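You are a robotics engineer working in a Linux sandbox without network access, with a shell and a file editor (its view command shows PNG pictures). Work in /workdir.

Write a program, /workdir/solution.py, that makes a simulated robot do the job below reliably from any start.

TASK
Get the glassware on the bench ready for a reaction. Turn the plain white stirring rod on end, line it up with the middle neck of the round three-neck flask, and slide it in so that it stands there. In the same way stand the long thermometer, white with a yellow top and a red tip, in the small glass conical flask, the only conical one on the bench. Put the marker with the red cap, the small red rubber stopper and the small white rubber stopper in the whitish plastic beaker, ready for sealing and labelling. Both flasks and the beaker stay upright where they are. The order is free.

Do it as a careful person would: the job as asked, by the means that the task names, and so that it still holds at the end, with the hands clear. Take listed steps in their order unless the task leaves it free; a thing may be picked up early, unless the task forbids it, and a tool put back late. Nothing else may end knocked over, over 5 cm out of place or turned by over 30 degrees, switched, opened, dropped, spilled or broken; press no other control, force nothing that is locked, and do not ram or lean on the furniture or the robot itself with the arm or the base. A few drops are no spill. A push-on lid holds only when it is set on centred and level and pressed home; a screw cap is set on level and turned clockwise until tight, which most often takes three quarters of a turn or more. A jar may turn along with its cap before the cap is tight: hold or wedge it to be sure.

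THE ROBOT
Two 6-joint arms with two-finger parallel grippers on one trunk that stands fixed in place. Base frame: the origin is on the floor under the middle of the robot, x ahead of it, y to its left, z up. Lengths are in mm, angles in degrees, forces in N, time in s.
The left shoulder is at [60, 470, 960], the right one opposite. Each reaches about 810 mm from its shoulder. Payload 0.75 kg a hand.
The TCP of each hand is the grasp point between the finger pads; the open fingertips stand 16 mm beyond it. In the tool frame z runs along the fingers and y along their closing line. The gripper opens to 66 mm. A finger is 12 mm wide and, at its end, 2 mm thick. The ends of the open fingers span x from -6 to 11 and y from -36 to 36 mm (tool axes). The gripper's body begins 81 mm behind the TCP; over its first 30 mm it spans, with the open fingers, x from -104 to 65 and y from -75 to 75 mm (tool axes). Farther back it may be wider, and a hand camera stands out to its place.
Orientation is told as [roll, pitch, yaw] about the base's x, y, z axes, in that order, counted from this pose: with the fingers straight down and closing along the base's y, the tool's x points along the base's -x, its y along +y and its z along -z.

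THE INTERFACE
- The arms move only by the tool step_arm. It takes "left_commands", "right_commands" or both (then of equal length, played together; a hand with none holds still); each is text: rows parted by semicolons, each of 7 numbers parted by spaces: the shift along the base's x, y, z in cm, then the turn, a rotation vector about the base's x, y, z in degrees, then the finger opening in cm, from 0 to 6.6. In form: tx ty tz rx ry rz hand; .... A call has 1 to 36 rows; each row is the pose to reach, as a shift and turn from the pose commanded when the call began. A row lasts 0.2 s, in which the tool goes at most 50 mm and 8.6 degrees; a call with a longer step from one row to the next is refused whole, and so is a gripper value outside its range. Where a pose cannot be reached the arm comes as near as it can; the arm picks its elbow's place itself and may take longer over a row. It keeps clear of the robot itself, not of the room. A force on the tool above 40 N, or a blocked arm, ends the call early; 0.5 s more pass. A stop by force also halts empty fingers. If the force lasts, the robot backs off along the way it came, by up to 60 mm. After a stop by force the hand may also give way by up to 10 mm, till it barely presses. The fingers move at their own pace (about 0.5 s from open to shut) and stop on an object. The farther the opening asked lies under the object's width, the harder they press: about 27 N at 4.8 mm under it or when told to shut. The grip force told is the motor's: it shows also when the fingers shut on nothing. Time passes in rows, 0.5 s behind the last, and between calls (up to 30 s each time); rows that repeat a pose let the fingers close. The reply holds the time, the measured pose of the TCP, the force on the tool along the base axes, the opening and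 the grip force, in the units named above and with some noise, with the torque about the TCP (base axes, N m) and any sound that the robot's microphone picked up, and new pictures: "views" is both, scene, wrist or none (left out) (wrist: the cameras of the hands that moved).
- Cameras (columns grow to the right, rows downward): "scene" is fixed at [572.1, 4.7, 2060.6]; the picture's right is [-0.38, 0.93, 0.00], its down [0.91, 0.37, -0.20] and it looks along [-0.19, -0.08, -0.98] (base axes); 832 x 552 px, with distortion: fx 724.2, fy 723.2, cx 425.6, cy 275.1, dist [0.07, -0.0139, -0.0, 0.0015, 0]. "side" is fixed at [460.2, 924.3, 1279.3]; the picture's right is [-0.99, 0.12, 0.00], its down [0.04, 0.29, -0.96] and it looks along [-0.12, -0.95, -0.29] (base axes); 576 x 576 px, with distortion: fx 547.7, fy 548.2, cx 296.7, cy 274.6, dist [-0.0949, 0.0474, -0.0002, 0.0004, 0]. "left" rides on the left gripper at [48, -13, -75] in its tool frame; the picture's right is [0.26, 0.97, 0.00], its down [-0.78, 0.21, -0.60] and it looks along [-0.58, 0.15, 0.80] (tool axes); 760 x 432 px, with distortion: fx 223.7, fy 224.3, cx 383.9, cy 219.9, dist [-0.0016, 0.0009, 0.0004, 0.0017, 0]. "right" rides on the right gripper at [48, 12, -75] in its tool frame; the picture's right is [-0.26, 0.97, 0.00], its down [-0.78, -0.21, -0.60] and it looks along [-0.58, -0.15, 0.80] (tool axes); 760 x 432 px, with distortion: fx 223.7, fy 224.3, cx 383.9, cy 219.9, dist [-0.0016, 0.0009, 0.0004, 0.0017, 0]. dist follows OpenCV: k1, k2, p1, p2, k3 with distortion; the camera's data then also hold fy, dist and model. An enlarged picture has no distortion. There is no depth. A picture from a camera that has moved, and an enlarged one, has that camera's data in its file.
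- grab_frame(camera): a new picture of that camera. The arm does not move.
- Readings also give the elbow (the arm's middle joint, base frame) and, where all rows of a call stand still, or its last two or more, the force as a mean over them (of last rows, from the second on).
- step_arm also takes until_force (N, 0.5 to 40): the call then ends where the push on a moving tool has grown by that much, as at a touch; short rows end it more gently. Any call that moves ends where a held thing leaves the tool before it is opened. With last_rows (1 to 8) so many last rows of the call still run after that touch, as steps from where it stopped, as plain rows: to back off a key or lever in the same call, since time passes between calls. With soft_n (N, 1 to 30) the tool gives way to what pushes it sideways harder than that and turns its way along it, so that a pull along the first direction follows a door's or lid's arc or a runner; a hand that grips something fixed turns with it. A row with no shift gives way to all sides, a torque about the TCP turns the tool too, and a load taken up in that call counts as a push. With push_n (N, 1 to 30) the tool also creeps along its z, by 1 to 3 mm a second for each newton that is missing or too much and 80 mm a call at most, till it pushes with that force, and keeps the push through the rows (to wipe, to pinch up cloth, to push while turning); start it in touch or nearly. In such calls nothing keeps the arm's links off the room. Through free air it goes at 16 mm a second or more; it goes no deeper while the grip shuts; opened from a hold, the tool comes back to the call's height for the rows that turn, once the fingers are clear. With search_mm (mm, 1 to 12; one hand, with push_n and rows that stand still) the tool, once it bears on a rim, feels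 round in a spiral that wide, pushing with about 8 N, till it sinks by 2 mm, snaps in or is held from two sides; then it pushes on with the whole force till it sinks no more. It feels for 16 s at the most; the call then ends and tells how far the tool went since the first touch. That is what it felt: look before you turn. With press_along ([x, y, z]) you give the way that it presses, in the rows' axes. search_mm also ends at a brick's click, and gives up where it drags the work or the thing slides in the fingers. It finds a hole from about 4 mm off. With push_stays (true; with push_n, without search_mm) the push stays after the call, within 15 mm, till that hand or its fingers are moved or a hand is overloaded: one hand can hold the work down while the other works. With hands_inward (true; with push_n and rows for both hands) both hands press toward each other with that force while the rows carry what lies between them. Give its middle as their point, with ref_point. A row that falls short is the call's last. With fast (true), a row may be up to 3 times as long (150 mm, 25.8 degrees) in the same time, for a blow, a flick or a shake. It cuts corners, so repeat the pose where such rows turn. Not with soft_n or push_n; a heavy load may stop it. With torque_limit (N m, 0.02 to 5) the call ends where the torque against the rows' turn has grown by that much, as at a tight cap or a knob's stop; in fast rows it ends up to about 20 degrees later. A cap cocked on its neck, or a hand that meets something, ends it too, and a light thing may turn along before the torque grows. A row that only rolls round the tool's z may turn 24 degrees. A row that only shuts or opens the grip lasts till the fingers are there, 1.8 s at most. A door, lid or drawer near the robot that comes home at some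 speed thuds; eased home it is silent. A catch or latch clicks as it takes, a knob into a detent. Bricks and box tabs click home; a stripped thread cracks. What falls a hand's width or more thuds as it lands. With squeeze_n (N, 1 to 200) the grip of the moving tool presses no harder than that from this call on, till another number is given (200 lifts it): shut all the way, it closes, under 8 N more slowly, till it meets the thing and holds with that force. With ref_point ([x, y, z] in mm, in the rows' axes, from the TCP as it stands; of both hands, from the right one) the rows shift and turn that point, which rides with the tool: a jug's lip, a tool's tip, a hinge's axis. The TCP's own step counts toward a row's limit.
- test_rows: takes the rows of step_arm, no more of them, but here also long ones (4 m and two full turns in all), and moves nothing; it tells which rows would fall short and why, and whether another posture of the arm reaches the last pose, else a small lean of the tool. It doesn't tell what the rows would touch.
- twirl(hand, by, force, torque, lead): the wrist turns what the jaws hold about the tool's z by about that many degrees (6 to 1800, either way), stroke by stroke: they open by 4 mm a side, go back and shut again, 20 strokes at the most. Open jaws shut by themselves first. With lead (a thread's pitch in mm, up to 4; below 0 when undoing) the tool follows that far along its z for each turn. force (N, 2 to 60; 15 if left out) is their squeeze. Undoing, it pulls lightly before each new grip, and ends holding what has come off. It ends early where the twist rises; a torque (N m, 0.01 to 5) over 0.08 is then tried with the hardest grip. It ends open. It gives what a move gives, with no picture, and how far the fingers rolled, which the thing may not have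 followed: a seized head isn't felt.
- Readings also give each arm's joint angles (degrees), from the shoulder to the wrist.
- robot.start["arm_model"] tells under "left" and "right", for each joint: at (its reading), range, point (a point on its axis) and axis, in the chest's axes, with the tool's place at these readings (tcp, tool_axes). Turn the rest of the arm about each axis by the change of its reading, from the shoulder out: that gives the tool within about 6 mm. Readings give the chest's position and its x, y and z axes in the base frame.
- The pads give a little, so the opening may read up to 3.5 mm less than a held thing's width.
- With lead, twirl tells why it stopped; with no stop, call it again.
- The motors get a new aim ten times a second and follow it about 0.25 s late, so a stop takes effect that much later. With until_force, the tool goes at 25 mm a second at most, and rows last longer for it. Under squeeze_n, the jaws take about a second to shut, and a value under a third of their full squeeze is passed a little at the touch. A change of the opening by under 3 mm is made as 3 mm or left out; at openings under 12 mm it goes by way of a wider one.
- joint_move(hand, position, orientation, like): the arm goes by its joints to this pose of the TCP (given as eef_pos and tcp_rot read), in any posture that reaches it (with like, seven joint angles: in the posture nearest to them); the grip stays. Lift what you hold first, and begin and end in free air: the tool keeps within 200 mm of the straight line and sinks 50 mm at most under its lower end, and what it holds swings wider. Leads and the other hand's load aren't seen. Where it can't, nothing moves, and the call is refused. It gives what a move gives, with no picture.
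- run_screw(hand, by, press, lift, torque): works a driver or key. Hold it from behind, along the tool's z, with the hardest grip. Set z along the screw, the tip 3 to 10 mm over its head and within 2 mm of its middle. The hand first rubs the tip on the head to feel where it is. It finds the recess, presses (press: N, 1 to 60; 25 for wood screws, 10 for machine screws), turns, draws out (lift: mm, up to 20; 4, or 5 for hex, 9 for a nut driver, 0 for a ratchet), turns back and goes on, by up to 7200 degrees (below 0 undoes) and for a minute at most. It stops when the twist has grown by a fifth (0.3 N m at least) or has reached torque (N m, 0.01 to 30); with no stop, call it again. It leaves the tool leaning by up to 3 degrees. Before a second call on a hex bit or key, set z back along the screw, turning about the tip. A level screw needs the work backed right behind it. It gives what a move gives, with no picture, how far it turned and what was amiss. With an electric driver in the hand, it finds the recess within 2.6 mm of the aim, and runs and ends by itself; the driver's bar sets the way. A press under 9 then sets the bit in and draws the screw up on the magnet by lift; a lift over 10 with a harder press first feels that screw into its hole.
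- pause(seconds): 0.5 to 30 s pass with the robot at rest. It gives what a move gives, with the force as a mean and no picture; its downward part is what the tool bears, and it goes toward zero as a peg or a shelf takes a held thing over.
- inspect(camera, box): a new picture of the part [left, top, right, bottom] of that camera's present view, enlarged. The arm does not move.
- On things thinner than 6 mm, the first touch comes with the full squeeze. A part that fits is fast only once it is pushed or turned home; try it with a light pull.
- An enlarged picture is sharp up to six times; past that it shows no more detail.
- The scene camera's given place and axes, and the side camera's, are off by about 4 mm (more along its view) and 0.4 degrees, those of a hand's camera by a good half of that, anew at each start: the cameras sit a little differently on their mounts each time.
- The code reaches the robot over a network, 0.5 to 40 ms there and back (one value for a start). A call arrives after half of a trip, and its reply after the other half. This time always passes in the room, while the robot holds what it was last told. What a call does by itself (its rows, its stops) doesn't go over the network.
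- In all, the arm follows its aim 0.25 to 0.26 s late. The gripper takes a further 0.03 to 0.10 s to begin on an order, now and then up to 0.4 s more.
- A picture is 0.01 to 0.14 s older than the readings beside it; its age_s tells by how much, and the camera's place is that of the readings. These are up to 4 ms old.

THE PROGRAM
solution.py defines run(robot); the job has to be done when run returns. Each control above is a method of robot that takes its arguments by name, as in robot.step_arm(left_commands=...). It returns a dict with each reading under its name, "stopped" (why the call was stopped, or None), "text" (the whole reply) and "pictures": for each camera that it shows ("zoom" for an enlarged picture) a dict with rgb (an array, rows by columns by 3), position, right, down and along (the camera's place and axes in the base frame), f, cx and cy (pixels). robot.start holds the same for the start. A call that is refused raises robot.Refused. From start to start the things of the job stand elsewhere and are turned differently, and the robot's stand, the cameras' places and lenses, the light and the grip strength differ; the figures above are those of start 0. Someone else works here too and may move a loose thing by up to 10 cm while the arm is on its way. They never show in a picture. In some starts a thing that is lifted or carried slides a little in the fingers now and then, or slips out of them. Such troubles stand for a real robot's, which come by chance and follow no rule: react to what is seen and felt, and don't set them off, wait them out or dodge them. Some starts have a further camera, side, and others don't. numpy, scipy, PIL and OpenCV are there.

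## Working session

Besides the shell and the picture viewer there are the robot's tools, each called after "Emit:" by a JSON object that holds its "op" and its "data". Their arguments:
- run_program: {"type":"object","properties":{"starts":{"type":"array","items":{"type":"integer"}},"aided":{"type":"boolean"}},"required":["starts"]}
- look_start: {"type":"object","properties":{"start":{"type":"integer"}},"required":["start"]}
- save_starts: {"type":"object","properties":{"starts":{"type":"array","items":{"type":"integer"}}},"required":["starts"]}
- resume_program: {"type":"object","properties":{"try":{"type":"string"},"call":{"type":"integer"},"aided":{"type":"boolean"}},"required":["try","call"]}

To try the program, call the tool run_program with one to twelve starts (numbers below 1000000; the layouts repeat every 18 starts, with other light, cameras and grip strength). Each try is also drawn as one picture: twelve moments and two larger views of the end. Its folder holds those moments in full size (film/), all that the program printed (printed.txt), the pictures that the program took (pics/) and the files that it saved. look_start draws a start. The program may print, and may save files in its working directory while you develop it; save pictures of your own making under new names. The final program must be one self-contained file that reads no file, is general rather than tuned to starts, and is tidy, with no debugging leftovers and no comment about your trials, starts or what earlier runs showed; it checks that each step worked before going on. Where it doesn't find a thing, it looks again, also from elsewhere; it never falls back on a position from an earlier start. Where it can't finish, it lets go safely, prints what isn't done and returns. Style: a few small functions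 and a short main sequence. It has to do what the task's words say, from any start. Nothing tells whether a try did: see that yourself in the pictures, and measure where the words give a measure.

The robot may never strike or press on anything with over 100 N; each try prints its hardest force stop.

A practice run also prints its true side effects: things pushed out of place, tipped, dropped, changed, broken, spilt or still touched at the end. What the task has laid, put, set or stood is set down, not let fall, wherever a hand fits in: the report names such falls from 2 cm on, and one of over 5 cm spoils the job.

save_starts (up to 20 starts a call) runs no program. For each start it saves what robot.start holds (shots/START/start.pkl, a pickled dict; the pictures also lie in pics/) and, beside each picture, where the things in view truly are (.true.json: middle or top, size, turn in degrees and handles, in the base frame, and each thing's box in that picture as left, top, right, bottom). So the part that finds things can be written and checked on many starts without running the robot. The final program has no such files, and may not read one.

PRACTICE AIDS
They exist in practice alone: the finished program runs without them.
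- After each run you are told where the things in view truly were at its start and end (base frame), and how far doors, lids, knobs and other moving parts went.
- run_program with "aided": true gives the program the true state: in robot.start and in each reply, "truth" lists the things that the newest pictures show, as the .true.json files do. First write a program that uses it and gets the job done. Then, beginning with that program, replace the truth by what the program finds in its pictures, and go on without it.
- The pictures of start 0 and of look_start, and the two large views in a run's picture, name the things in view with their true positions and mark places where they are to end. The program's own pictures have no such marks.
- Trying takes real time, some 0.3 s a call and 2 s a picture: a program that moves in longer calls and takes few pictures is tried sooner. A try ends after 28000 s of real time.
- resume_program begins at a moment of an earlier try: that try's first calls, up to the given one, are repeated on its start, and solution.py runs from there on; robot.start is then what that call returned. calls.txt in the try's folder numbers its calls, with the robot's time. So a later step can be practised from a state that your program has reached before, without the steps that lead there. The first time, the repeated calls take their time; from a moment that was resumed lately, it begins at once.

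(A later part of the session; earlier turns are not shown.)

```bash
cd /workdir && cat src/c_cam.py src/d_cell.py
```

```text
# ---------------------------------------------------------------- pictures

WORK_AREA = (180, 700, -600, 560)           # x and y range of the bench map


def camera_pose(picture):
    axes = np.array([picture['right'], picture['down'], picture['along']]).T
    return pose(picture['position'], Rotation.from_matrix(axes).as_matrix())


def project(picture, points, T=None):
    """Pixels of points; those behind the camera land far outside."""
    local = apply(np.linalg.inv(picture['pose'] if T is None else T), points)
    depth = np.maximum(local[..., 2], 1e-3)
    x, y = np.clip(local[..., 0] / depth, -3, 3), np.clip(local[..., 1] / depth, -3, 3)
    k1, k2, p1, p2, k3 = picture.get('dist', np.zeros(5))
    rr = x * x + y * y
    scale = 1 + rr * (k1 + rr * (k2 + rr * k3))
    x, y = x * scale + 2 * p1 * x * y + p2 * (rr + 2 * x * x), y * scale + p1 * (rr + 2 * y * y) + 2 * p2 * x * y
    return np.stack([picture['cx'] + picture['f'] * x, picture['cy'] + picture.get('fy', picture['f']) * y], -1)


def rescale(points, eye, height):
    """Where the rays from eye through points meet a level plane."""
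    points = np.asarray(points, float)
    return eye + (points - eye) * (height - eye[2]) / (points[..., 2:] - eye[2])


class View:
    """Pictures from one place, flattened onto the plane z = 0 of a frame; rows run along its x."""

    def __init__(self, pictures, frame, area, pixel=0.6):
        self.frame, self.pixel, self.corner = frame, pixel, np.array(area[::2], float)
        self.eye = pictures[0]['pose'][:3, 3]
        rows, columns = np.ceil((area[1::2] - self.corner) / pixel / 6).astype(int)
        knots = self.point(np.moveaxis(np.mgrid[:rows, :columns], 0, -1) * 6 + 2.5)
        total, weight = np.zeros((6 * rows, 6 * columns, 3), np.float32), np.float32(1e-6)
        for picture in pictures:
            uv = project(picture, knots).astype(np.float32)
            inside = np.minimum(uv, np.float32(picture['rgb'].shape[1::-1]) - 1 - uv).min(axis=2)
            uv, inside = (cv2.resize(a, None, fx=6, fy=6) for a in (uv, inside))
            inside = inside.clip(0, None)
            total += cv2.remap(picture['rgb'], uv, None, cv2.INTER_LINEAR) * inside[..., None]
            weight = weight + inside
        self.rgb = total / weight[..., None]
        self.seen = cv2.erode(np.uint8(weight > 1), np.ones((7, 7), np.uint8))

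    def point(self, row_column):
        xy = self.corner + self.pixel * np.asarray(row_column, float)
        return apply(self.frame, np.concatenate([xy, 0 * xy[..., :1]], -1))

    def index(self, points):
        return (apply(np.linalg.inv(self.frame), points)[..., :2] - self.corner) / self.pixel

    def blur(self, image, mm):
        return cv2.GaussianBlur(image, (0, 0), mm / self.pixel)

    def features(self):
        """Points of the bench's speckle and their descriptors."""
        detail = self.rgb.mean(axis=2)
        detail -= self.blur(detail, 7)
        detail /= np.sqrt(self.blur(detail ** 2, 10) + 9)
        image = np.clip(128 + 45 * self.blur(detail, 0.7), 0, 255).astype(np.uint8)
        places, descriptors = [], [np.zeros((0, 128), np.float32)]
        for first in range(0, image.shape[1], 300):
            part = np.s_[:, first:first + 330]
            keys, found = cv2.SIFT_create(contrastThreshold=0.03).detectAndCompute(image[part], self.seen[part])
            places += [(key.pt[1] - 0.25, key.pt[0] - 0.25 + first) for key in keys]
            descriptors += [found] * bool(keys)
        return self.point(np.reshape(places, (-1, 2))), np.vstack(descriptors)

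    @cached_property
    def cues(self):
        """Maps of edge direction (as a doubled angle), texture, brightness and colour."""
        smooth = self.blur(self.rgb, 0.45)
        across, along = (cv2.Sobel(smooth, -1, *order, scale=1 / 8 / self.pixel) for order in ((0, 1), (1, 0)))
        grey = smooth.mean(axis=2)
        power = (across ** 2 + along ** 2).mean(axis=2)
        norm = self.seen / (power + (1.5 + 0.015 * grey) ** 2)
        red, green, blue = np.moveaxis(smooth, 2, 0)
        seen = np.float32(self.seen)
        surroundings = self.blur(grey * seen, 6) / (self.blur(seen, 6) + 1e-4)
        return {'cos': (across ** 2 - along ** 2).mean(axis=2) * norm, 'sin': 2 * (across * along).mean(axis=2) * norm,
                'plain': seen * (1 - 2 * power * norm), 'light': seen * np.tanh(5 * (grey - surroundings) / (surroundings + 20)),
                'red': seen * np.clip(((red - np.maximum(green, blue)) / (red + 15) - 0.2) * 5, 0, 1),
                'yellow': seen * np.clip(((np.minimum(red, green) - blue) / (red + 15) - 0.13) * 6, 0, 1),
                'unseen': 1 - seen}


def level(height):
    return pose(height * UP, np.eye(3))


def around(point, radius):
    return point[0] - radius, point[0] + radius, point[1] - radius, point[1] + radius


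def match_bench(picture, landmarks, descriptors):
    """Pairs of bench points in the map and their pixels in a hand's picture, or None."""
    eye = picture['pose'][:3, 3]
    points, own = View([picture], level(BENCH), around(eye, 330), 0.9).features()
    if len(points) < 20:
        return None
    pairs = [(a.queryIdx, a.trainIdx) for a, b in cv2.BFMatcher().knnMatch(own, descriptors, k=2)
             if a.distance < 0.8 * b.distance and np.linalg.norm(points[a.queryIdx] - landmarks[a.trainIdx]) < 90]
    if len(pairs) < 20:
        return None
    seen, known = points[[i for i, _ in pairs]], landmarks[[j for _, j in pairs]]
    good = np.flatnonzero(cv2.findHomography(known[:, :2], seen[:, :2], cv2.RANSAC, 1.2)[1])
    if len(good) < 18:
        return None
    good = good[np.linspace(0, len(good) - 1, min(len(good), 80)).astype(int)]
    return known[good], project(picture, seen[good])


# ---------------------------------------------------------------- the work cell

LOOKOUTS = ((-10, -30, 115, -15, 55, 150), (-15, 25, 55, -10, 105, 105), (-60, 25, 65, 40, 115, 70),
            (-60, -10, 105, 35, 60, 60), (-20, 30, 60, -55, 90, -55), (-10, -30, 125, -50, 60, -70),
            (-60, 20, 60, 30, 90, -140))        # the left arm's; they keep the hand well over the bench


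class Cell:
    """The robot at the bench: its calibrated cameras, the things known so far, and safe ways between them."""

    def __init__(self, robot):
        self.robot = robot
        self.arms = [Arm(robot, 'left'), Arm(robot, 'right')]
        self.scene_pose = camera_pose(robot.start['pictures']['scene'])
        self.found = {}         # the places of the things that stand or lie on the bench
        self.lifted = set()     # the things that have left the bench and not been seen on it since
        self.placed = set()     # those of them that are known to be in their vessels
        self.doubted = []       # places at which a second look did not show a vessel
        self.clutter = [(3200, 0, 3000, BENCH + 135)]   # further posts; at first, one over the whole bench

    def other(self, arm):
        return self.arms[arm is self.arms[0]]

    def held(self):
        return {arm.thing for arm in self.arms if arm.holding}

    def lens(self, arm=None):
        """A camera's present data: a hand's, or the scene camera's."""
        picture = self.robot.start['pictures'][arm.name if arm else 'scene']
        return dict(picture, pose=arm.pose @ arm.mount if arm else self.scene_pose)

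    def picture(self, arm=None, box=None):
        name = arm.name if arm else 'scene'
        if box is None:
            picture = self.robot.grab_frame(camera=name)['pictures'][name]
        else:
            picture = self.robot.inspect(camera=name, box=[int(v) for v in box])['pictures']['zoom']
        return dict(picture, pose=self.lens(arm)['pose'])

    def close_up(self, points, arm=None):
        """The largest picture, up to six times enlarged, that holds these points."""
        lens = self.lens(arm)
        size = np.array(lens['rgb'].shape[1::-1])
        uv = project(lens, points).clip(0, size)
        half = size / 2 * np.clip((np.ptp(uv, axis=0) / size).max(), 1 / 6, 1)
        middle = np.clip((uv.min(axis=0) + uv.max(axis=0)) / 2, half, size - half)
        return self.picture(arm, np.r_[middle - half, middle + half])

    def tiles(self, arm=None):
        """Enlarged pictures that cover what a camera sees of the work area."""
        lens = self.lens(arm)
        size = np.array(lens['rgb'].shape[1::-1])
        tile = size / 3
        grid = list(product(range(200, 661, 20), range(-560, 501, 20), (BENCH, BENCH + 125)))
        uv = project(lens, grid)
        uv = uv[((uv >= 0) & (uv < size)).all(axis=1)]

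        def starts(values, i):
            count = int(np.ceil(max(np.ptp(values) - 20, 1) / (tile[i] - 20)))
            return np.linspace(values.min(), values.max() - tile[i], count).clip(0, size[i] - tile[i])

        return [self.picture(arm, np.r_[u, v, tile + (u, v)]) for v in starts(uv[:, 1], 1)
                for u in starts(uv[(uv[:, 1] >= v) & (uv[:, 1] <= v + tile[1]), 0], 0)]

    def lookouts(self):
        """Take each arm in turn to the postures from which its camera looks over the bench."""
        for arm in self.arms:
            for posture in LOOKOUTS:
                q = np.multiply(posture, [arm.side, 1, 1, arm.side, 1, arm.side])
                if room_to_posts(arm.spheres(q), self.posts()) > 12:
                    self.travel(arm, q)
                    yield arm
            self.travel(arm, arm.home)

    def calibrate(self):
        """Fit the joints' offsets and all cameras' places to hand pictures of the mapped bench; returns these."""
        landmarks, descriptors = View(self.tiles(), level(BENCH), WORK_AREA, 0.9).features()
        shots = [(arm, arm.read, self.picture(arm)) for arm in self.lookouts()]
        samples = [(*shot, *pairs) for shot in shots if (pairs := match_bench(shot[2], landmarks, descriptors))]
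        if min(sum(sample[0] is arm for sample in samples) for arm in self.arms) < 3:
            raise Trouble('the hand cameras do not recognise the bench')

        def unpack(x):
            return self.scene_pose @ nudge(x[:6]), {arm: (y[:6], arm.mount @ nudge(y[6:]))
                                                    for arm, y in zip(self.arms, (x[6:18], x[18:]))}

        def misfit(x):
            scene, models = unpack(x)
            errors = [2 * x / np.r_[[5] * 3, [0.4] * 3, ([2] * 6 + [2.5] * 3 + [0.25] * 3) * 2]]
            for arm, read, picture, known, uv in samples:
                offsets, mount = models[arm]
                points = rescale(apply(scene @ np.linalg.inv(self.scene_pose), known), scene[:3, 3], BENCH)
                errors.append((project(picture, points, arm.fk(read + offsets) @ mount) - uv).ravel())
            return np.concatenate(errors)

        fit = least_squares(misfit, np.zeros(30), loss='soft_l1', f_scale=2.0)
        self.scene_pose, models = unpack(fit.x)
        for arm in self.arms:
            arm.offsets, arm.mount = models[arm]
        trace('calibrated', len(samples), [len(s[3]) for s in samples], np.sqrt(np.mean(fit.fun ** 2)), fit.x)
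        return [dict(picture, pose=arm.fk(read + arm.offsets) @ arm.mount) for arm, read, picture in shots]

    def back(self, behind, height):
        """A post so wide that it walls off the crowded back of the bench, some way behind the three-neck flask."""
        x, y = self.found.get(ROUND_FLASK, (WORK_AREA[1], 0))[:2]
        return x + behind + 9000, y, 9000, BENCH + height

    def posts(self, without=(), clutter=True):
        """Upright cylinders (x, y, radius, top) round all that stands or lies on the bench."""
        rows = [post for thing, place in self.found.items() if thing not in without for post in thing.posts(place)]
        standing = [(*self.found[thing.vessel][:2], thing.length / 4, BENCH + thing.length + 20)
                    for thing in self.lifted - self.held() if isinstance(thing, Stick)]
        return np.array(rows + (self.clutter + standing) * clutter + [self.back(145, 220)])

    def travel(self, arm, goal):
        """Go to joint angles, swinging up at the shoulder as far as it takes to pass over everything."""
        if np.abs(goal - arm.q).max() < 3:
            return
        posts, other = self.posts(), self.other(arm)
        body = other.spheres(other.q)

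        def risk(q0, q1):
            count = 2 + int(np.abs(q1 - q0).max() / 5)
            return sum(max(0, 45 - room(arm.spheres(q), posts, body)) ** 2 for q in np.linspace(q0, q1, count))

        lifts = (0, 8, 16, 26, 38)
        outs, ins = ([q - [0, lift, 0, 0, 0, 0] for lift in lifts] for q in (arm.q, goal))
        up, down = [risk(arm.q, q) for q in outs], [risk(q, goal) for q in ins]
        i, j = min(product(range(5), repeat=2), key=lambda ij: up[ij[0]] + down[ij[1]] + 40 * sum(ij)
                   + 3 * risk(outs[ij[0]], ins[ij[1]]))
        corners = [arm.q] + [outs[i]] * (i > 0) + [ins[j]] * (j > 0) + [goal]
        trace('travel', arm.name, i, j, goal)
        arm.bias, arm.drag = arm.bias / 2, arm.drag / 2
        arm.follow([q for q0, q1 in zip(corners, corners[1:]) for q in arm.steps(q0, q1, 28)])


def room_to_posts(spheres, posts):
    posts = np.asarray(posts)
    aside = cdist(spheres[:, :2], posts[:, :2]) - posts[:, 2]
    above = spheres[:, 2:3] - posts[:, 3]
    outside = np.hypot(aside.clip(0, None), above.clip(0, None)) + np.maximum(aside, above).clip(None, 0)
    return (outside - spheres[:, 3:]).min()


def room_between(spheres, others):
    return (cdist(spheres[:, :3], others[:, :3]) - spheres[:, 3:] - others[:, 3]).min()


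def room(spheres, posts, body):
    """Least distance from spheres to the posts, the other arm's body and the bench."""
    return min(room_to_posts(spheres, posts), room_between(spheres, body), (spheres[:, 2] - spheres[:, 3]).min() - BENCH)
```

```bash
cd /workdir && cat src/e_things.py src/f_find.py
```

```text
# ---------------------------------------------------------------- the things
# Each thing's looks are marks: patches in which a cue of the picture is strong (or, with a weight below 0, weak).
# A round thing's marks are (cue, weight, inner radius, outer radius, height over the bench).
# A stick's marks are (cue, weight, from, to, off its axis, from, to, along it from the tip).

@dataclass(frozen=True)
class Vessel:
    """Its place is the middle of its mouth."""
    name: str
    marks: tuple
    sure: float         # least score of a true match
    shape: tuple        # (radius, height) of cylinders that enclose it, the last up to the mouth

    @property
    def height(self):
        return self.shape[-1][1]

    def posts(self, mouth):
        return [(*mouth[:2], radius, BENCH + height) for radius, height in self.shape]


@dataclass(frozen=True)
class Stopper:
    """Its place is the middle of its top."""
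    name: str
    marks: tuple
    sure: float
    vessel: Vessel
    berth: tuple        # where it is to come down, from the middle of the vessel's foot
    radius: float = 10.5
    height: float = 15.0

    def spheres(self, top):
        return np.array([[*top, self.radius]])

    def posts(self, top):
        return [(*top[:2], self.radius, BENCH + self.height)]


@dataclass(frozen=True)
class Stick:
    """Its place is the two ends of its axis, tip first."""
    name: str
    marks: tuple
    sure: float
    vessel: Vessel
    berth: tuple        # where its tip is let go, from the middle of the vessel's foot
    length: float
    radius: float
    holds: tuple        # distances from the tip at which it may be pinched, the best first
    tilt: float         # best slant of the fingers towards the tip
    reversible: bool    # either end may go in first

    def spheres(self, ends):
        points = np.linspace(*ends, int(self.length / 14))
        return np.c_[points, np.full(len(points), self.radius)]

    def posts(self, ends):
        return [(x, y, r + 2, z + r) for x, y, z, r in self.spheres(ends)]


def dark_rim(radius, height):
    return (('edge', 0.6, radius - 1.2, radius + 1.2, height), ('light', -0.3, radius - 0.4, radius + 0.4, height),
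            ('light', 0.3, radius + 1.5, radius + 2.8, height), ('yellow', -1, radius, radius + 5, height))


BEAKER = Vessel('plastic beaker', (('edge', 0.7, 33.3, 34.7, 94), ('plain', 0.35, 0, 30, 94),
                                   ('light', 0.3, 32, 33.6, 94), ('light', -0.1, 35, 38, 94)), 0.76, ((34, 94),))
ROUND_FLASK = Vessel('three-neck flask',
                     (('edge', 0.9, 11.2, 13.8, 127), ('light', 0.25, 13.1, 13.9, 127), ('plain', 0.6, 25, 47, 51),
                      ('edge', 0.5, 50, 53.5, 51), ('plain', -0.3, 58, 70, 51)), 0.72, ((51, 85), (46, 127)))
CONICAL_FLASK = Vessel('conical flask', dark_rim(13.5, 123) + (('edge', 0.4, 34.3, 35.8, 2),), 0.6,
                       ((36, 30), (29, 60), (22, 90), (17, 123)))
BYSTANDERS = (Vessel('cork ring', (('yellow', 1, 32, 43, 22), ('edge', 0.6, 44, 46, 22)), 0.55, ((45, 22),)),
              Vessel('tall glass beaker', dark_rim(34.5, 95), 0.45, ((39, 95),)),
              Vessel('small glass beaker', dark_rim(27.5, 76), 0.45, ((32, 76),)))
RED_STOPPER = Stopper('red stopper', (('edge', 0.3, 9.3, 11, 15), ('red', 0.8, 0, 8, 15), ('red', -2.5, 13, 19, 15)),
                      0.65, BEAKER, (3, 11, 0))
WHITE_STOPPER = Stopper('white stopper',
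                        (('edge', 0.7, 9.6, 10.9, 15), ('plain', 0.15, 0, 8, 15), ('red', -1, 0, 8, 15),
                         ('light', 0.2, 6, 9.5, 15), ('light', -0.2, 11.2, 14, 15)), 0.75, BEAKER, (3, -11, 0))
MARKER = Stick('marker', (('edge', 0.3, 6.2, 7.4, 0, 46), ('edge', 0.3, 5.4, 6.6, 46, 118), ('red', 0.5, 0, 6, 0, 46),
                          ('red', -0.2, 0, 6, -12, 0), ('red', -0.2, 0, 6, 46, 58)),
               0.76, BEAKER, (-13, 0, 12), 118.0, 7.0, (100, 105), 30, True)
ROD = Stick('stirring rod',
            (('edge', 0.9, 3.1, 4.3, 0, 205), ('edge', -0.4, 6.5, 9, 0, 205), ('light', 0.2, 0, 3.2, 0, 205),
             ('edge', -0.05, 0, 3, -0.8, 0.8), ('edge', -0.05, 0, 3, 204.2, 205.8),
             ('edge', -0.2, 2, 5, -25, -1), ('edge', -0.2, 2, 5, 206, 230)),
            0.8, ROUND_FLASK, (0, 0, 6), 205.0, 4.0, (172, 160, 184), 15, True)
THERMOMETER = Stick('thermometer', (('edge', 0.4, 0, 3.4, 48, 275), ('light', 0.15, 0, 2.4, 48, 275),
                                    ('red', 0.3, 0, 2.4, 2, 15), ('yellow', 0.3, 0, 5, 277, 283)),
                    0.7, CONICAL_FLASK, (0, 0, 6), 300.0, 5.5, (190, 170, 215), 5, False)
VESSELS = (ROUND_FLASK, BEAKER, CONICAL_FLASK)
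JOB = (RED_STOPPER, WHITE_STOPPER, MARKER, ROD, THERMOMETER)
# ---------------------------------------------------------------- finding things in flattened views

def patch(distance, inner, outer, pixel):
    """A soft mask for distances from inner to outer."""
    return np.float32(np.clip(np.minimum(distance - inner + 9 * (inner == 0), outer - distance) / pixel + 0.5, 0, 1))


def correlate(image, kernel):
    return cv2.filter2D(image, -1, np.float32(kernel), borderType=cv2.BORDER_CONSTANT)


def warp(image, matrix, shape):
    return cv2.warpAffine(image, matrix, shape[::-1], flags=cv2.INTER_LINEAR | cv2.WARP_INVERSE_MAP)


def find_round(view, thing, taken=(), near=None, within=0.0):
    """Score and place of the best match for a round thing in a level view, off the posts that are taken."""
    cues, score = view.cues, 0
    nadir = view.index(view.eye)
    for cue, weight, inner, outer, height in thing.marks:
        scale = (view.eye[2] - view.frame[2, 3]) / (view.eye[2] - BENCH - height)
        reach = int(outer * scale / view.pixel) + 2
        x, y = np.mgrid[-reach:reach + 1, -reach:reach + 1] * view.pixel / scale
        ring, angle = patch(np.hypot(x, y), inner, outer, view.pixel), 2 * np.arctan2(y, x)
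        ring *= weight / ring.sum()
        if cue == 'edge':
            response = correlate(cues['cos'], ring * np.cos(angle)) + correlate(cues['sin'], ring * np.sin(angle))
        else:
            response = correlate(cues[cue], ring)
        score = score + warp(response, np.c_[scale * np.eye(2), (1 - scale) * nadir[::-1]], response.shape)
    xs, ys = (np.float32(start + view.pixel * i) for start, i in zip(view.corner, np.indices(score.shape, sparse=True)))
    for x, y, radius, _ in taken:
        score[np.hypot(xs - np.float32(x), ys - np.float32(y)) < radius] = 0
    if near is not None:
        score[np.hypot(xs - near[0], ys - near[1]) > within] = 0
    row, column = np.unravel_index(score.argmax(), score.shape)
    return score[row, column], np.r_[view.point([row, column])[:2], BENCH + thing.height]


def stick_template(stick, pixel):
    """The stick's marks drawn for each cue; the stick runs down the rows, 30 mm from either end."""
    half = round(9 / pixel)
    along, off = np.mgrid[-30:stick.length + 30:pixel, -half:half + 1]
    template = {}
    for cue, weight, inner, outer, start, end in stick.marks + (('unseen', 0.5, 0, 3, 0, stick.length),):
        mask = patch(np.abs(off) * pixel, inner, outer, pixel) * patch(along + 99, start + 99, end + 99, pixel)
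        template[cue] = template.get(cue, 0) + mask * np.float32(weight / mask.sum())
    return template


def fit_stick(view, stick, ends, along, aside, turns, pivot=None):
    """Score and ends of the best match for a stick, up to along and aside mm from ends, turned about a pivot."""
    template = stick_template(stick, view.pixel)
    size = np.array(template['edge'].shape)
    play = np.round(np.array([along, aside]) / view.pixel).astype(int)
    ends = view.index(ends)
    middle, pivot = ends.mean(axis=0), ends.mean(axis=0) if pivot is None else view.index(pivot)
    best = (-np.inf, None)
    for change in turns:
        angle = heading(ends[1] - ends[0]) + change
        axes = rot('z', angle)[:2, :2]
        half_length = axes[:, 0] * stick.length / 2 / view.pixel
        centre = pivot + rot('z', change)[:2, :2] @ (middle - pivot)
        corner = centre - half_length - axes @ (play + [30 / view.pixel, size[1] // 2])
        strip = {cue: warp(view.cues[cue], np.c_[axes, corner][::-1, [1, 0, 2]], size + 2 * play)
                 for cue in template.keys() - {'edge'} | {'cos', 'sin'}}
        cos, sin = rot('z', 2 * angle)[:2, 0].tolist()
        strip['edge'] = -cos * strip['cos'] - sin * strip['sin']
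        for way in (1, -1)[:1 + stick.reversible]:
            score = sum(cv2.matchTemplate(strip[cue], template[cue][::way], cv2.TM_CCORR) for cue in template)
            if score.max() > best[0]:
                found = centre + axes @ (np.unravel_index(score.argmax(), score.shape) - play)
                best = score.max(), view.point([found - half_length, found + half_length])
    return best


def find_stick(view, stick, taken):
    """Score and ends of the best match for a stick that lies along one of the view's straight edges."""
    lines = cv2.createLineSegmentDetector().detect(np.uint8(view.rgb[..., 1].clip(0, 255)))[0]
    edges = [view.point(line.reshape(2, 2)[:, ::-1]) for line in ([] if lines is None else lines)
             if np.linalg.norm(line[0, 2:] - line[0, :2]) * view.pixel > 30]
    fits = [fit_stick(view, stick, ends, stick.length / 2, stick.radius + 2, [0])
            for edge in edges for ends in (edge, edge[::-1])[:2 - stick.reversible]]
    fits = [fit for fit in fits if room_to_posts(stick.spheres(fit[1])[2:-2], taken) > -15]
    fits = sorted(fits, key=lambda fit: -fit[0])[:4]
    return max((fit_stick(view, stick, ends, 12, 3, np.arange(-1.5, 1.6, 0.25)) for _, ends in fits),
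               key=lambda fit: fit[0], default=(0, None))


def find_bottles(pictures):
    """A post round the green spray bottle, if there is one: the upright line that looks greenest from all sides."""
    spots = np.moveaxis(np.mgrid[300:720:6, -660:660:6, BENCH + 10:BENCH + 170:20], 0, -1)
    score = 0
    for picture in pictures:
        red, green, blue = np.moveaxis(np.float32(picture['rgb']), 2, 0)
        votes = np.float32(np.where(green > 1.3 * np.maximum(red, blue) + 5, 1, -0.3 * (green > 60)))
        uv = np.float32(project(picture, spots.reshape(len(spots), -1, 3)))
        score = score + cv2.remap(votes, uv, None, cv2.INTER_NEAREST).reshape(spots.shape[:3]).mean(axis=2)
    score = cv2.GaussianBlur(score, (0, 0), 2)
    row, column = np.unravel_index(score.argmax(), score.shape)
    trace('bottle', score[row, column], spots[row, column, 0])
    return [(*spots[row, column, 0, :2], 45, BENCH + 230)] if score[row, column] > 0.7 else []
```

```bash
cd /workdir && cat src/g_plan.py src/h_look.py
```

```text
# ---------------------------------------------------------------- choosing grips and poses

HOVER = 45.0        # the hand looks from this height over its grip
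PLAY = 9.0          # room between each open finger and the thing


def strain(arm, q):
    """A cost for postures close to the stretched arm, a straight wrist or a joint's end."""
    if q is None:
        return np.inf
    stretch = np.linalg.norm(arm.chain(q)[1] - arm.shoulder)
    spare = np.minimum(q - LOWEST, HIGHEST - q)
    return max(0, stretch - 540) / 8 + max(0, 35 - q[4]) / 3 + np.clip(8 - spare, 0, None).sum() / 2


def crowding(distance, enough=22.0, least=2.0):
    return np.inf if distance < least else max(0.0, enough - distance) ** 2 / 20


def pose_cost(cell, arm, poses, posts, opening):
    """Strain and crowding at the worst of these poses; behind the flasks, glassware may stand unseen."""
    joints = [arm.ik(T) for T in poses]
    cost = max(strain(arm, q) for q in joints)
    if cost == np.inf:
        return cost
    spheres = np.vstack([arm.spheres(q, opening) for q in joints])
    body = spheres[spheres[:, 3] > 15]
    cost += max(0, -room_to_posts(spheres, [cell.back(35, 105)])) / 2
    return cost + crowding(min(room_to_posts(spheres, posts), (body[:, 2] - body[:, 3]).min() - BENCH))


def cheapest(options, complaint):
    best = min(options, key=lambda option: option[0], default=[np.inf])
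    if best[0] == np.inf:
        raise Trouble(complaint)
    trace('cost', best[0])
    return best[1:]


def pinch(point, along, tilt, lean, half_width, tip_height):
    """The tool pose that has point between the fingertips and x over the level direction along."""
    R = np.array([along, np.cross(along, UP), -UP]).T @ rot('x', lean) @ rot('y', tilt)
    lowest = min((R @ [x, y, FINGERTIP])[2] for x in (-6, 6) for y in (-half_width - 1, half_width + 1))
    return pose(point - R[:, 2] * (point[2] + lowest - tip_height) / R[2, 2], R)


def in_hand(T, place):
    """A thing's place in the tool frame once the fingers have shut on it and squared it."""
    return apply(np.linalg.inv(T), place) * [1, 0, 1]


def berth(cell, thing, height=None):
    """Where a thing is to be let go, or the point at some height over its vessel's mouth straight above that."""
    mouth = cell.found[thing.vessel]
    return np.r_[mouth[:2] + thing.berth[:2], BENCH + thing.berth[2] if height is None else mouth[2] + height]


def upright(ends, yaw, tip):
    """The tool pose that hangs a stick, given by its ends in the tool frame, plumb with its tip at a point."""
    down = unit(ends[0] - ends[1])
    across = unit([0, 1, 0] - down[1] * down)
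    R = rot('z', yaw) @ np.array([-UP, [0, 1, 0], [1, 0, 0]]).T @ np.array([down, across, np.cross(down, across)])
    return pose(tip - R @ ends[0], R)


def standing_cost(cell, arm, stick, ends, yaw):
    """The cost of lowering a held stick into its vessel at this yaw, with the mouth in the scene camera's sight."""
    poses = [upright(ends, yaw, tip) for tip in (berth(cell, stick, HOVER), berth(cell, stick, -50), berth(cell, stick))]
    cost = pose_cost(cell, arm, poses, cell.posts(without=[stick]), 2 * (stick.radius + PLAY))
    if cost < np.inf:
        sight = np.c_[np.linspace(cell.found[stick.vessel], cell.scene_pose[:3, 3], 60)[:25], np.zeros(25)]
        cost += crowding(room_between(arm.spheres(arm.ik(poses[0]), 10), sight), 15, -np.inf) / 8
    return cost


def standing_yaws(cell, arm, stick, ends):
    outward = heading(cell.found[stick.vessel] - arm.shoulder)
    return [(standing_cost(cell, arm, stick, ends, outward + yaw) + abs(yaw) / 30, outward + yaw)
            for yaw in range(-60, 61, 10)]


def plan_stick_grip(cell, stick):
    """The best arm and pose to pinch a lying stick so that it can then be stood up, and the stick's ends."""
    posts, options = cell.posts(without=[stick]), []
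    place = cell.found[stick]
    for arm, hold, tilt in product(cell.arms, stick.holds, range(-10, 41, 10)):
        grips = []
        for ends, lean, skew in product([place, place[::-1]][:1 + stick.reversible], (0, -8, 8, -16, 16), (0, -7, 7)):
            along = unit((ends[0] - ends[1]) * [1, 1, 0])
            T = pinch(ends[0] - hold * along, along, tilt, lean, stick.radius, BENCH + 0.5)
            T = pose(T[:3, 3], rot('z', skew) @ T[:3, :3])
            cost = pose_cost(cell, arm, [T, shifted(T, HOVER * UP)], posts, 2 * (stick.radius + PLAY))
            grips.append((cost + abs(lean) / 2 + abs(skew), T, ends))
        cost, T, ends = min(grips, key=lambda grip: grip[0])
        if cost < np.inf:
            cost += min(standing_yaws(cell, arm, stick, in_hand(T, ends)))[0]
            options.append((cost + abs(tilt - stick.tilt) / 4 + stick.holds.index(hold), arm, T, ends))
    return cheapest(options, f'there is no way to take the {stick.name}')


def dropping_poses(cell, arm, stopper, top):
    """Costs and tool poses that hold a stopper, whose top is a point of the tool, deep in the beaker."""
    mouth, posts = cell.found[BEAKER], cell.posts(without=[stopper, BEAKER])
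    wall = np.array([[*(mouth + rot('z', a) @ [32, 0, -z]), 1] for a, z in product(range(0, 360, 9), range(1, 30, 5))])
    outward, opening, options = heading(mouth - arm.shoulder), 2 * stopper.radius + 6, []
    for tilt, roll, share in product((0, 10, 20, 30, 40), range(-60, 61, 30), (1, 0.5, 0)):
        R = rot('z', outward) @ rot('y', -tilt) @ FINGERS_DOWN @ rot('z', roll)
        for depth in range(15, -1, -3):
            T = pose(mouth + share * np.array(stopper.berth) - depth * UP - R @ top, R)
            q = arm.ik(T)
            if q is None or room_between(arm.spheres(q, opening), wall) > 3:
                cost = pose_cost(cell, arm, [T, shifted(T, 60 * UP)], posts, opening)
                options.append((cost + (15 - depth) / 2 + abs(roll) / 40 + 7 * (1 - share), T))
                break
    return options


def plan_stopper_grip(cell, stopper):
    """The best arm and pose to pinch a stopper's cap, and the middle of its top."""
    posts, top, options = cell.posts(without=[stopper]), cell.found[stopper], []
    for arm in cell.arms:
        later = min((cost for cost, _ in dropping_poses(cell, arm, stopper, 5 * UP)), default=np.inf)
        for yaw, tilt in product(range(-160, 161, 20), (0, -10, 10, -20, 20, -30, 30)):
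            along = rot('z', heading(top - arm.shoulder) + yaw) @ [-1, 0, 0]
            T = pinch(top - 3 * UP, along, tilt, 0, stopper.radius, BENCH + 4)
            cost = pose_cost(cell, arm, [T, shifted(T, HOVER * UP)], posts, 2 * (stopper.radius + PLAY))
            options.append((cost + later + abs(tilt) / 5 + abs(yaw) / 60, arm, T, top))
    return cheapest(options, f'there is no way to take the {stopper.name}')


def plan_watching(cell, worker, stick):
    """A posture from which the free hand's camera sees the held stick from the side, over its vessel's mouth."""
    watcher, mouth, posts, options = cell.other(worker), cell.found[stick.vessel], cell.posts(), []
    body, others = worker.spheres(worker.q), cell.posts(without=[stick.vessel])
    for bearing, distance, dip in product(range(-40, 41, 10), (300, 350, 400, 450, 500), (20, 28, 36, 44)):
        R = rot('z', heading(mouth - watcher.shoulder) + bearing) @ rot('y', 90 + dip) @ rot('z', 90)
        camera = pose(mouth + 40 * UP - distance * R[:, 2], R)
        q = watcher.ik(camera @ np.linalg.inv(watcher.mount))
        if q is not None:
            sight = np.c_[np.linspace(camera[:3, 3], mouth, 25), np.full(25, 15.0)]
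            cost = (strain(watcher, q) + crowding(room(watcher.spheres(q), posts, body), 90, 45) / 8
                    + crowding(room_to_posts(sight, others), 15, -np.inf) + distance / 50 + abs(dip - 36) / 4
                    + 30 * (1 - abs(unit(R[:, 2] * [1, 1, 0]) @ worker.pose[:3, 1])))
            options.append((cost, q))
    return cheapest(options, f'there is no place to watch the {stick.vessel.name} from')[0]
# ---------------------------------------------------------------- looking

def survey(cell, things, arm=None):
    """Note the places of those things that the scene camera, or a hand's, sees on the bench; returns them."""
    area = around(cell.lens(arm)['pose'][:3, 3], 330) if arm else WORK_AREA
    view, unseen = View(cell.tiles(arm), level(BENCH + 5), area, 0.7), list(things)
    for thing in things:
        find = find_stick if isinstance(thing, Stick) else find_round
        score, place = find(view, thing, cell.posts(without=unseen, clutter=False))
        trace('survey', thing.name, score, np.ravel(place))
        if score > thing.sure:
            cell.found[thing] = place
            cell.lifted.discard(thing)
            unseen.remove(thing)
    return [thing for thing in things if thing not in unseen]


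def locate(cell, *wanted):
    """Find anew all that is still to be used; what is wanted now is also looked for with the hands' cameras."""
    loose = [thing for thing in JOB if thing not in cell.placed | cell.held()]
    vessels = [vessel for vessel in VESSELS if any(thing.vessel is vessel for thing in set(JOB) - cell.placed)]
    seen = survey(cell, vessels + list(BYSTANDERS) + loose)
    missing = [thing for thing in wanted if thing not in seen]
    if missing:
        for arm in cell.lookouts():
            seen += survey(cell, missing, arm)
            missing = [thing for thing in wanted if thing not in seen]
            if not missing:
                return go_home(cell)
        raise Trouble(f'the {missing[0].name} is nowhere to be seen')


def look_before_taking(cell, arm, thing, place):
    """The thing's place as the hovering hand's own camera sees it."""
    if isinstance(thing, Stick):
        view = View([cell.picture(arm)], level(place[0, 2]), around(place.mean(axis=0), thing.length / 2 + 50))
        score, seen = fit_stick(view, thing, place, 15, 8, np.arange(-4, 4.1, 0.5))
    else:
        view = View([cell.picture(arm)], level(place[2]), around(place, 40))
        score, seen = find_round(view, thing, near=place, within=12)
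    trace('hover', thing.name, score, np.ravel(seen - place))
    if score < 0.7 * thing.sure or np.abs(seen - place).max() > 10:
        raise Trouble(f'the {thing.name} is no longer where it was')
    return seen


def still_there(cell, vessel, arm):
    """Whether the scene camera or a hand's sees a vessel where it was found, or it has been found there twice."""
    mouth = cell.found[vessel]
    corners = [mouth + offset for offset in product((-70, 70), (-70, 70), (-vessel.height, 0))]
    for camera in (None, arm):
        view = View([cell.close_up(corners, camera)], level(mouth[2]), around(mouth, 110))
        score, seen = find_round(view, vessel, near=mouth, within=12)
        trace('there', vessel.name, score, seen - mouth)
        if score > 0.6 * vessel.sure and np.linalg.norm(seen - mouth) < 4:
            return True
    cell.doubted.append(mouth)
    return any(np.linalg.norm(mouth - earlier) < 3 for earlier in cell.doubted[:-1])


def watch(cell, watcher, stick, ends, normal, pivot):
    """Score and ends of a stick that a hand's camera sees near given ends, in the plane through them with a normal."""
    along = unit(ends[1] - ends[0])
    frame = pose(ends[0], np.array([along, np.cross(normal, along), normal]).T)
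    area = (-60, stick.length + 60, -90, 90)
    picture = cell.close_up(apply(frame, list(product(area[:2], area[2:], [0]))), watcher)
    view = View([picture], frame, area)
    _, ends = fit_stick(view, stick, ends, 30, 10, np.arange(-24, 24.1, 1), pivot)
    return fit_stick(view, stick, ends, 5, 2, np.arange(-0.8, 0.9, 0.2))


def look_at_held(cell, arm):
    """The ends of the held stick in the tool frame, as the free hand sees them."""
    T, stick = arm.pose, arm.thing
    score, ends = watch(cell, cell.other(arm), stick, apply(T, arm.held), T[:3, 1], apply(T, 10 * UP))
    trace('held', stick.name, score, np.ravel(in_hand(T, ends) - arm.held))
    return in_hand(T, ends) if score > 0.25 else arm.held


def look_at_standing(cell, watcher, stick):
    """Whether a hand's camera sees a stick stand in its vessel."""
    normal = unit((cell.found[stick.vessel] - cell.lens(watcher)['pose'][:3, 3]) * [1, 1, 0])
    ends = berth(cell, stick) + np.outer([0, stick.length], UP)
    score, seen = watch(cell, watcher, stick, ends, normal, cell.found[stick.vessel])
    trace('standing', stick.name, score, np.ravel(seen - ends))
    return score > 0.1
```

```bash
cd /workdir && cat src/i_steps.py src/z_main.py; cat dev/footer.py; cat dev/off.py; cat build.py
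```

```text
# ---------------------------------------------------------------- the steps

def go_home(cell):
    """Rise out of whatever each hand is in or beside, and clear the scene camera's view."""
    for arm in sorted(cell.arms, key=lambda arm: arm.holding):
        for _ in range(5):
            spheres = arm.spheres(arm.q)
            if min(room_to_posts(spheres, cell.posts()), (spheres[:, 2] - spheres[:, 3]).min() - BENCH - 20) < 8:
                arm.slide(shifted(arm.pose, 35 * UP), 6)
        if not arm.holding:
            arm.opening = OPEN
        cell.travel(arm, arm.home)


def take(cell, thing):
    """Pinch a thing that lies on the bench and lift it; returns the arm that holds it."""
    arm, T, place = (plan_stick_grip if isinstance(thing, Stick) else plan_stopper_grip)(cell, thing)
    cell.travel(arm, arm.ik(shifted(T, HOVER * UP)))
    seen = look_before_taking(cell, arm, thing, place)
    T = shifted(T, np.reshape(seen - place, (-1, 3)).mean(axis=0))
    arm.opening = 2 * (thing.radius + PLAY)
    arm.slide(shifted(T, 30 * UP))
    arm.settle(shifted(T, 18 * UP))
    arm.slide(T, 4)
    trace('down', arm.pose[:3, 3] - T[:3, 3])
    arm.grip(0)
    trace('width', arm.width, arm.pose[:3, 3] - T[:3, 3])
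    if not thing.radius < arm.width < 2 * thing.radius + 3:
        arm.grip(2 * (thing.radius + PLAY))
        raise Trouble(f'the fingers have missed the {thing.name}')
    del cell.found[thing]
    cell.lifted.add(thing)
    arm.thing, arm.held, arm.source = thing, in_hand(arm.pose, seen), arm.pose
    arm.slide(shifted(T, HOVER * UP))
    return arm


def put_back(cell, arm):
    """Lay the held thing down where it was taken."""
    above = shifted(arm.source, HOVER * UP)
    cell.travel(arm, arm.ik(above, slack=8))
    arm.settle(above, 3)
    arm.slide(shifted(arm.source, 2 * UP), 4)
    arm.grip(2 * (arm.thing.radius + PLAY))
    go_home(cell)


def put_in_beaker(cell, arm):
    """Let the held stopper go inside the beaker's rim; False if the beaker has been moved."""
    stopper = arm.thing
    T, = cheapest(dropping_poses(cell, arm, stopper, arm.held), 'there is no way into the beaker')
    above = shifted(T, 60 * UP)
    cell.travel(arm, arm.ik(above))
    if not still_there(cell, BEAKER, arm):
        return False
    arm.settle(shifted(T, 40 * UP), 1.5)
    arm.slide(T, 5)
    trace('drop', apply(arm.pose, arm.held) - cell.found[BEAKER], arm.pose[:3, 3] - T[:3, 3], arm.width)
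    arm.grip(2 * stopper.radius + 6)
    arm.slide(above)
    trace('look', cell.picture(arm)['cx'])
    go_home(cell)
    if survey(cell, [stopper]):
        raise Trouble(f'the {stopper.name} has landed beside the beaker')
    return True


def line_up(cell, arm, yaw):
    """Hang the held stick plumb just over its berth, until the free hand sees that it lies still in the fingers."""
    stick, tip = arm.thing, berth(cell, arm.thing, 15)
    for turn_number in range(4):
        before, arm.held = arm.held, look_at_held(cell, arm)
        if turn_number and np.abs(arm.held - before).max() < 3:
            break
        if standing_cost(cell, arm, stick, arm.held, yaw) == np.inf:
            raise Trouble(f'the {stick.name} has slid too far in the fingers')
        arm.slide(upright(arm.held, yaw, tip), 5)
    arm.settle(upright(arm.held, yaw, tip), 1.0, arm.held[0])


def lower(cell, arm, yaw):
    """Slide the held stick down into its vessel, stage by stage, until it is at its berth or rests on something."""
    stick = arm.thing
    for tip in np.linspace(berth(cell, stick, -12), berth(cell, stick), 5):
        T = upright(arm.held, yaw, tip)
        trace('truth', cell.picture()['cx'], 'tip', apply(arm.pose, arm.held[0]) - cell.found[stick.vessel])
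        arm.slide(T, 3.5)
        height = apply(arm.pose, arm.held[0])[2]
        trace('lower', apply(arm.pose, arm.held[0]) - tip)
        if height > tip[2] + 6:
            if height > BENCH + 40:
                raise Trouble(f'the {stick.name} does not go into the {stick.vessel.name}')
            return
        if tip[2] > BENCH + 40:
            arm.settle(T, 2.0, arm.held[0], tries=2)


def stand_in_vessel(cell, arm):
    """Turn the held stick on end and stand it in its vessel; False if that has been moved."""
    stick, watcher = arm.thing, cell.other(arm)
    yaw, = cheapest(standing_yaws(cell, arm, stick, arm.held), f'there is no way into the {stick.vessel.name}')
    cell.travel(arm, arm.ik(upright(arm.held, yaw, berth(cell, stick, HOVER))))
    cell.travel(watcher, plan_watching(cell, arm, stick))
    if not still_there(cell, stick.vessel, watcher):
        return False
    try:
        line_up(cell, arm, yaw)
        lower(cell, arm, yaw)
    except Trouble:
        if arm.holding:
            raise
    trace('truth', cell.picture()['cx'], 'tip', apply(arm.pose, arm.held[0]) - cell.found[stick.vessel])
    arm.grip(2 * (stick.radius + PLAY))
    arm.slide(shifted(arm.pose, -(30 + stick.length / 4) * unit(arm.pose[:3, 2] * [1, 1, 0])), 6)
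    if not look_at_standing(cell, watcher, stick):
        raise Trouble(f'the {stick.name} does not stand in the {stick.vessel.name}')
    go_home(cell)
    return True
# ---------------------------------------------------------------- the job

def prepare(cell):
    for arm in cell.arms:
        arm.anchor()
    go_home(cell)
    pictures = cell.calibrate()
    cell.clutter = find_bottles(pictures + [cell.picture()])


def transfer(cell, thing):
    locate(cell, thing, thing.vessel)
    arm = take(cell, thing)
    put = stand_in_vessel if isinstance(thing, Stick) else put_in_beaker
    while not put(cell, arm):
        go_home(cell)
        locate(cell, thing.vessel)
    cell.placed.add(thing)


def let_go(cell):
    """Park both hands, empty."""
    go_home(cell)
    for arm in cell.arms:
        if arm.holding:
            put_back(cell, arm)


def succeeds(step, cell, *arguments):
    try:
        step(cell, *arguments)
    except (Trouble, cell.robot.Refused) as trouble:
        print(f'Trouble: {trouble}.')
        trace('TROUBLE', trouble)
        return False
    return True


def persist(step, cell, *arguments):
    """Try a step up to four times, clearing up after each failure."""
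    for _ in range(4):
        if succeeds(step, cell, *arguments):
            return True
        any(succeeds(let_go, cell) for _ in range(3))
    return False


def run(robot):
    cv2.setNumThreads(1)
    cell = Cell(robot)
    if persist(prepare, cell):
        for thing in JOB:
            persist(transfer, cell, thing)
    for thing in JOB:
        if thing not in cell.placed:
            print(f'Not done: the {thing.name} is not in the {thing.vessel.name}.')


import pickle as _pk, os as _os, time as _time
np.set_printoptions(suppress=True, linewidth=220, precision=2)
_LOG = []
_TR = []
def trace(*a):
    _TR.append(' '.join(str(round(float(x), 2) if isinstance(x, (float, np.floating)) else x) for x in (f'[{len(_LOG)}]',) + a))
    with open('trace.txt', 'a') as f: f.write(_TR[-1] + '\n')
class _Rec:
    def __init__(s, robot): s.robot = robot; s.start = robot.start; s.Refused = robot.Refused
    def __getattr__(s, n):
        def f(**k):
            t = _time.time()
            r = getattr(s.robot, n)(**k)
            _LOG.append((n, k, dict({a: b for a, b in r.items() if a != 'pictures'}, real=_time.time() - t, wall=t)))
            return r
        return f
_PICS = []
_picture = Cell.picture
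def _pic(self, arm=None, box=None):
    p = _picture(self, arm, box)
    import sys
    names = [sys._getframe(i).f_code.co_name for i in (1, 2, 3)]
    _PICS.append(dict({k: v for k, v in p.items() if k != 'rgb'}, call=len(_LOG), cam=arm.name if arm else 'scene', zoom=box is not None, by=names,
                      arms={a.name: dict(q=a.q, pose=a.pose, opening=a.opening, width=a.width, mount=a.mount) for a in self.arms},
                      found={k.name: v for k, v in self.found.items()}))
    return p
Cell.picture = _pic
_run = run
def run(robot):
    t = _time.time()
    try: _run(_Rec(robot))
    finally:
        trace('real', _time.time() - t, 'cpu', _time.process_time())
        _pk.dump(dict(log=_LOG, pics=_PICS, start={a: b for a, b in robot.start.items() if a != 'pictures'}), open('log.pkl', 'wb'))
"""offline helpers"""
import pickle, sys, json, glob, os
import numpy as np, cv2
from PIL import Image
sys.path.insert(0,'/workdir')
np.set_printoptions(suppress=True, linewidth=200, precision=2)
def load_src(parts=None):
    g={'trace':lambda *a:None}
    files=sorted(glob.glob('/workdir/src/*.py'))
    for f in files:
        if parts is None or os.path.basename(f)[0] in parts: exec(compile(open(f).read(),f,'exec'),g)
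    return g
def load_run(d):
    L=pickle.load(open(f'{d}/log.pkl','rb'))
    files=sorted((f for f in glob.glob(f'{d}/pics/*.png') if not os.path.basename(f).startswith('000')),key=lambda f:int(os.path.basename(f).split('_')[0]))
    calls=[i+1 for i,c in enumerate(L['log']) if c[0] in ('grab_frame','inspect')]
    L['files']=dict(zip(calls,files))
    for p in L['pics']: p['file']=L['files'].get(p['call'])
    return L
def rgb(p):
    if 'rgb' not in p: p['rgb']=np.array(Image.open(p['file']).convert('RGB'))
    return p
def save(a,f): Image.fromarray(np.clip(a,0,255).astype(np.uint8)).save(f)
def tiles_of(L):
    ts=[rgb(p) for p in L['pics'] if p['cam']=='scene' and p['by'][0]=='tiles']
    first=[t for i,t in enumerate(ts) if t['call']-ts[0]['call']==i]
    return first
NAMES={'plastic beaker':'BEAKER','clean three-neck flask':'ROUND_FLASK','conical flask':'CONICAL_FLASK','red septum':'RED_STOPPER','white septum':'WHITE_STOPPER','red marker':'MARKER','white stirring rod':'ROD','lab thermometer':'THERMOMETER'}
def truth_places(g,truth):
    out={}
    for t in truth:
        if t['name'] not in NAMES: continue
        k=g[NAMES[t['name']]]; c=np.array(t['centre'])
        if isinstance(k,g['Stick']):
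            d=g['rot']('z',t['yaw'])@([-1,0,0] if k is g['THERMOMETER'] else [0,1,0]); c[2]=880+k.radius+(k is g['THERMOMETER'])
            out[k]=np.array([c+d*k.length/2,c-d*k.length/2])
        else: out[k]=np.r_[c[:2],880+k.height]
    return out
def datasets(*pre):
    for d in sorted(d for p in pre or ('005','006') for d in glob.glob(f'/workdir/runs/{p}*')):
        L=load_run(d); yield os.path.basename(d)[4:],tiles_of(L),L['start']['truth']
import sys, glob, re, ast
mode=sys.argv[1] if len(sys.argv)>1 else 'dev'
parts=sorted(glob.glob('/workdir/src/*.py'))
if mode=='probe': parts=[p for p in parts if not p.endswith('z_main.py')]+[sys.argv[2]]
text='\n\n\n'.join(open(p).read().strip('\n') for p in parts)+'\n'
if mode=='final':
    tree=ast.parse(text); lines=text.split('\n'); drop=set()
    for n in ast.walk(tree):
        if isinstance(n,ast.Expr) and isinstance(n.value,ast.Call) and getattr(n.value.func,'id','')=='trace':
            drop|=set(range(n.lineno-1,n.end_lineno))
    text='\n'.join(l for i,l in enumerate(lines) if i not in drop); ast.parse(text); assert 'trace' not in text
else: text+='\n\n'+open('/workdir/dev/footer.py').read()
open('/workdir/solution.py','w').write(text); print(mode,len(text.split('\n')),'lines')
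```

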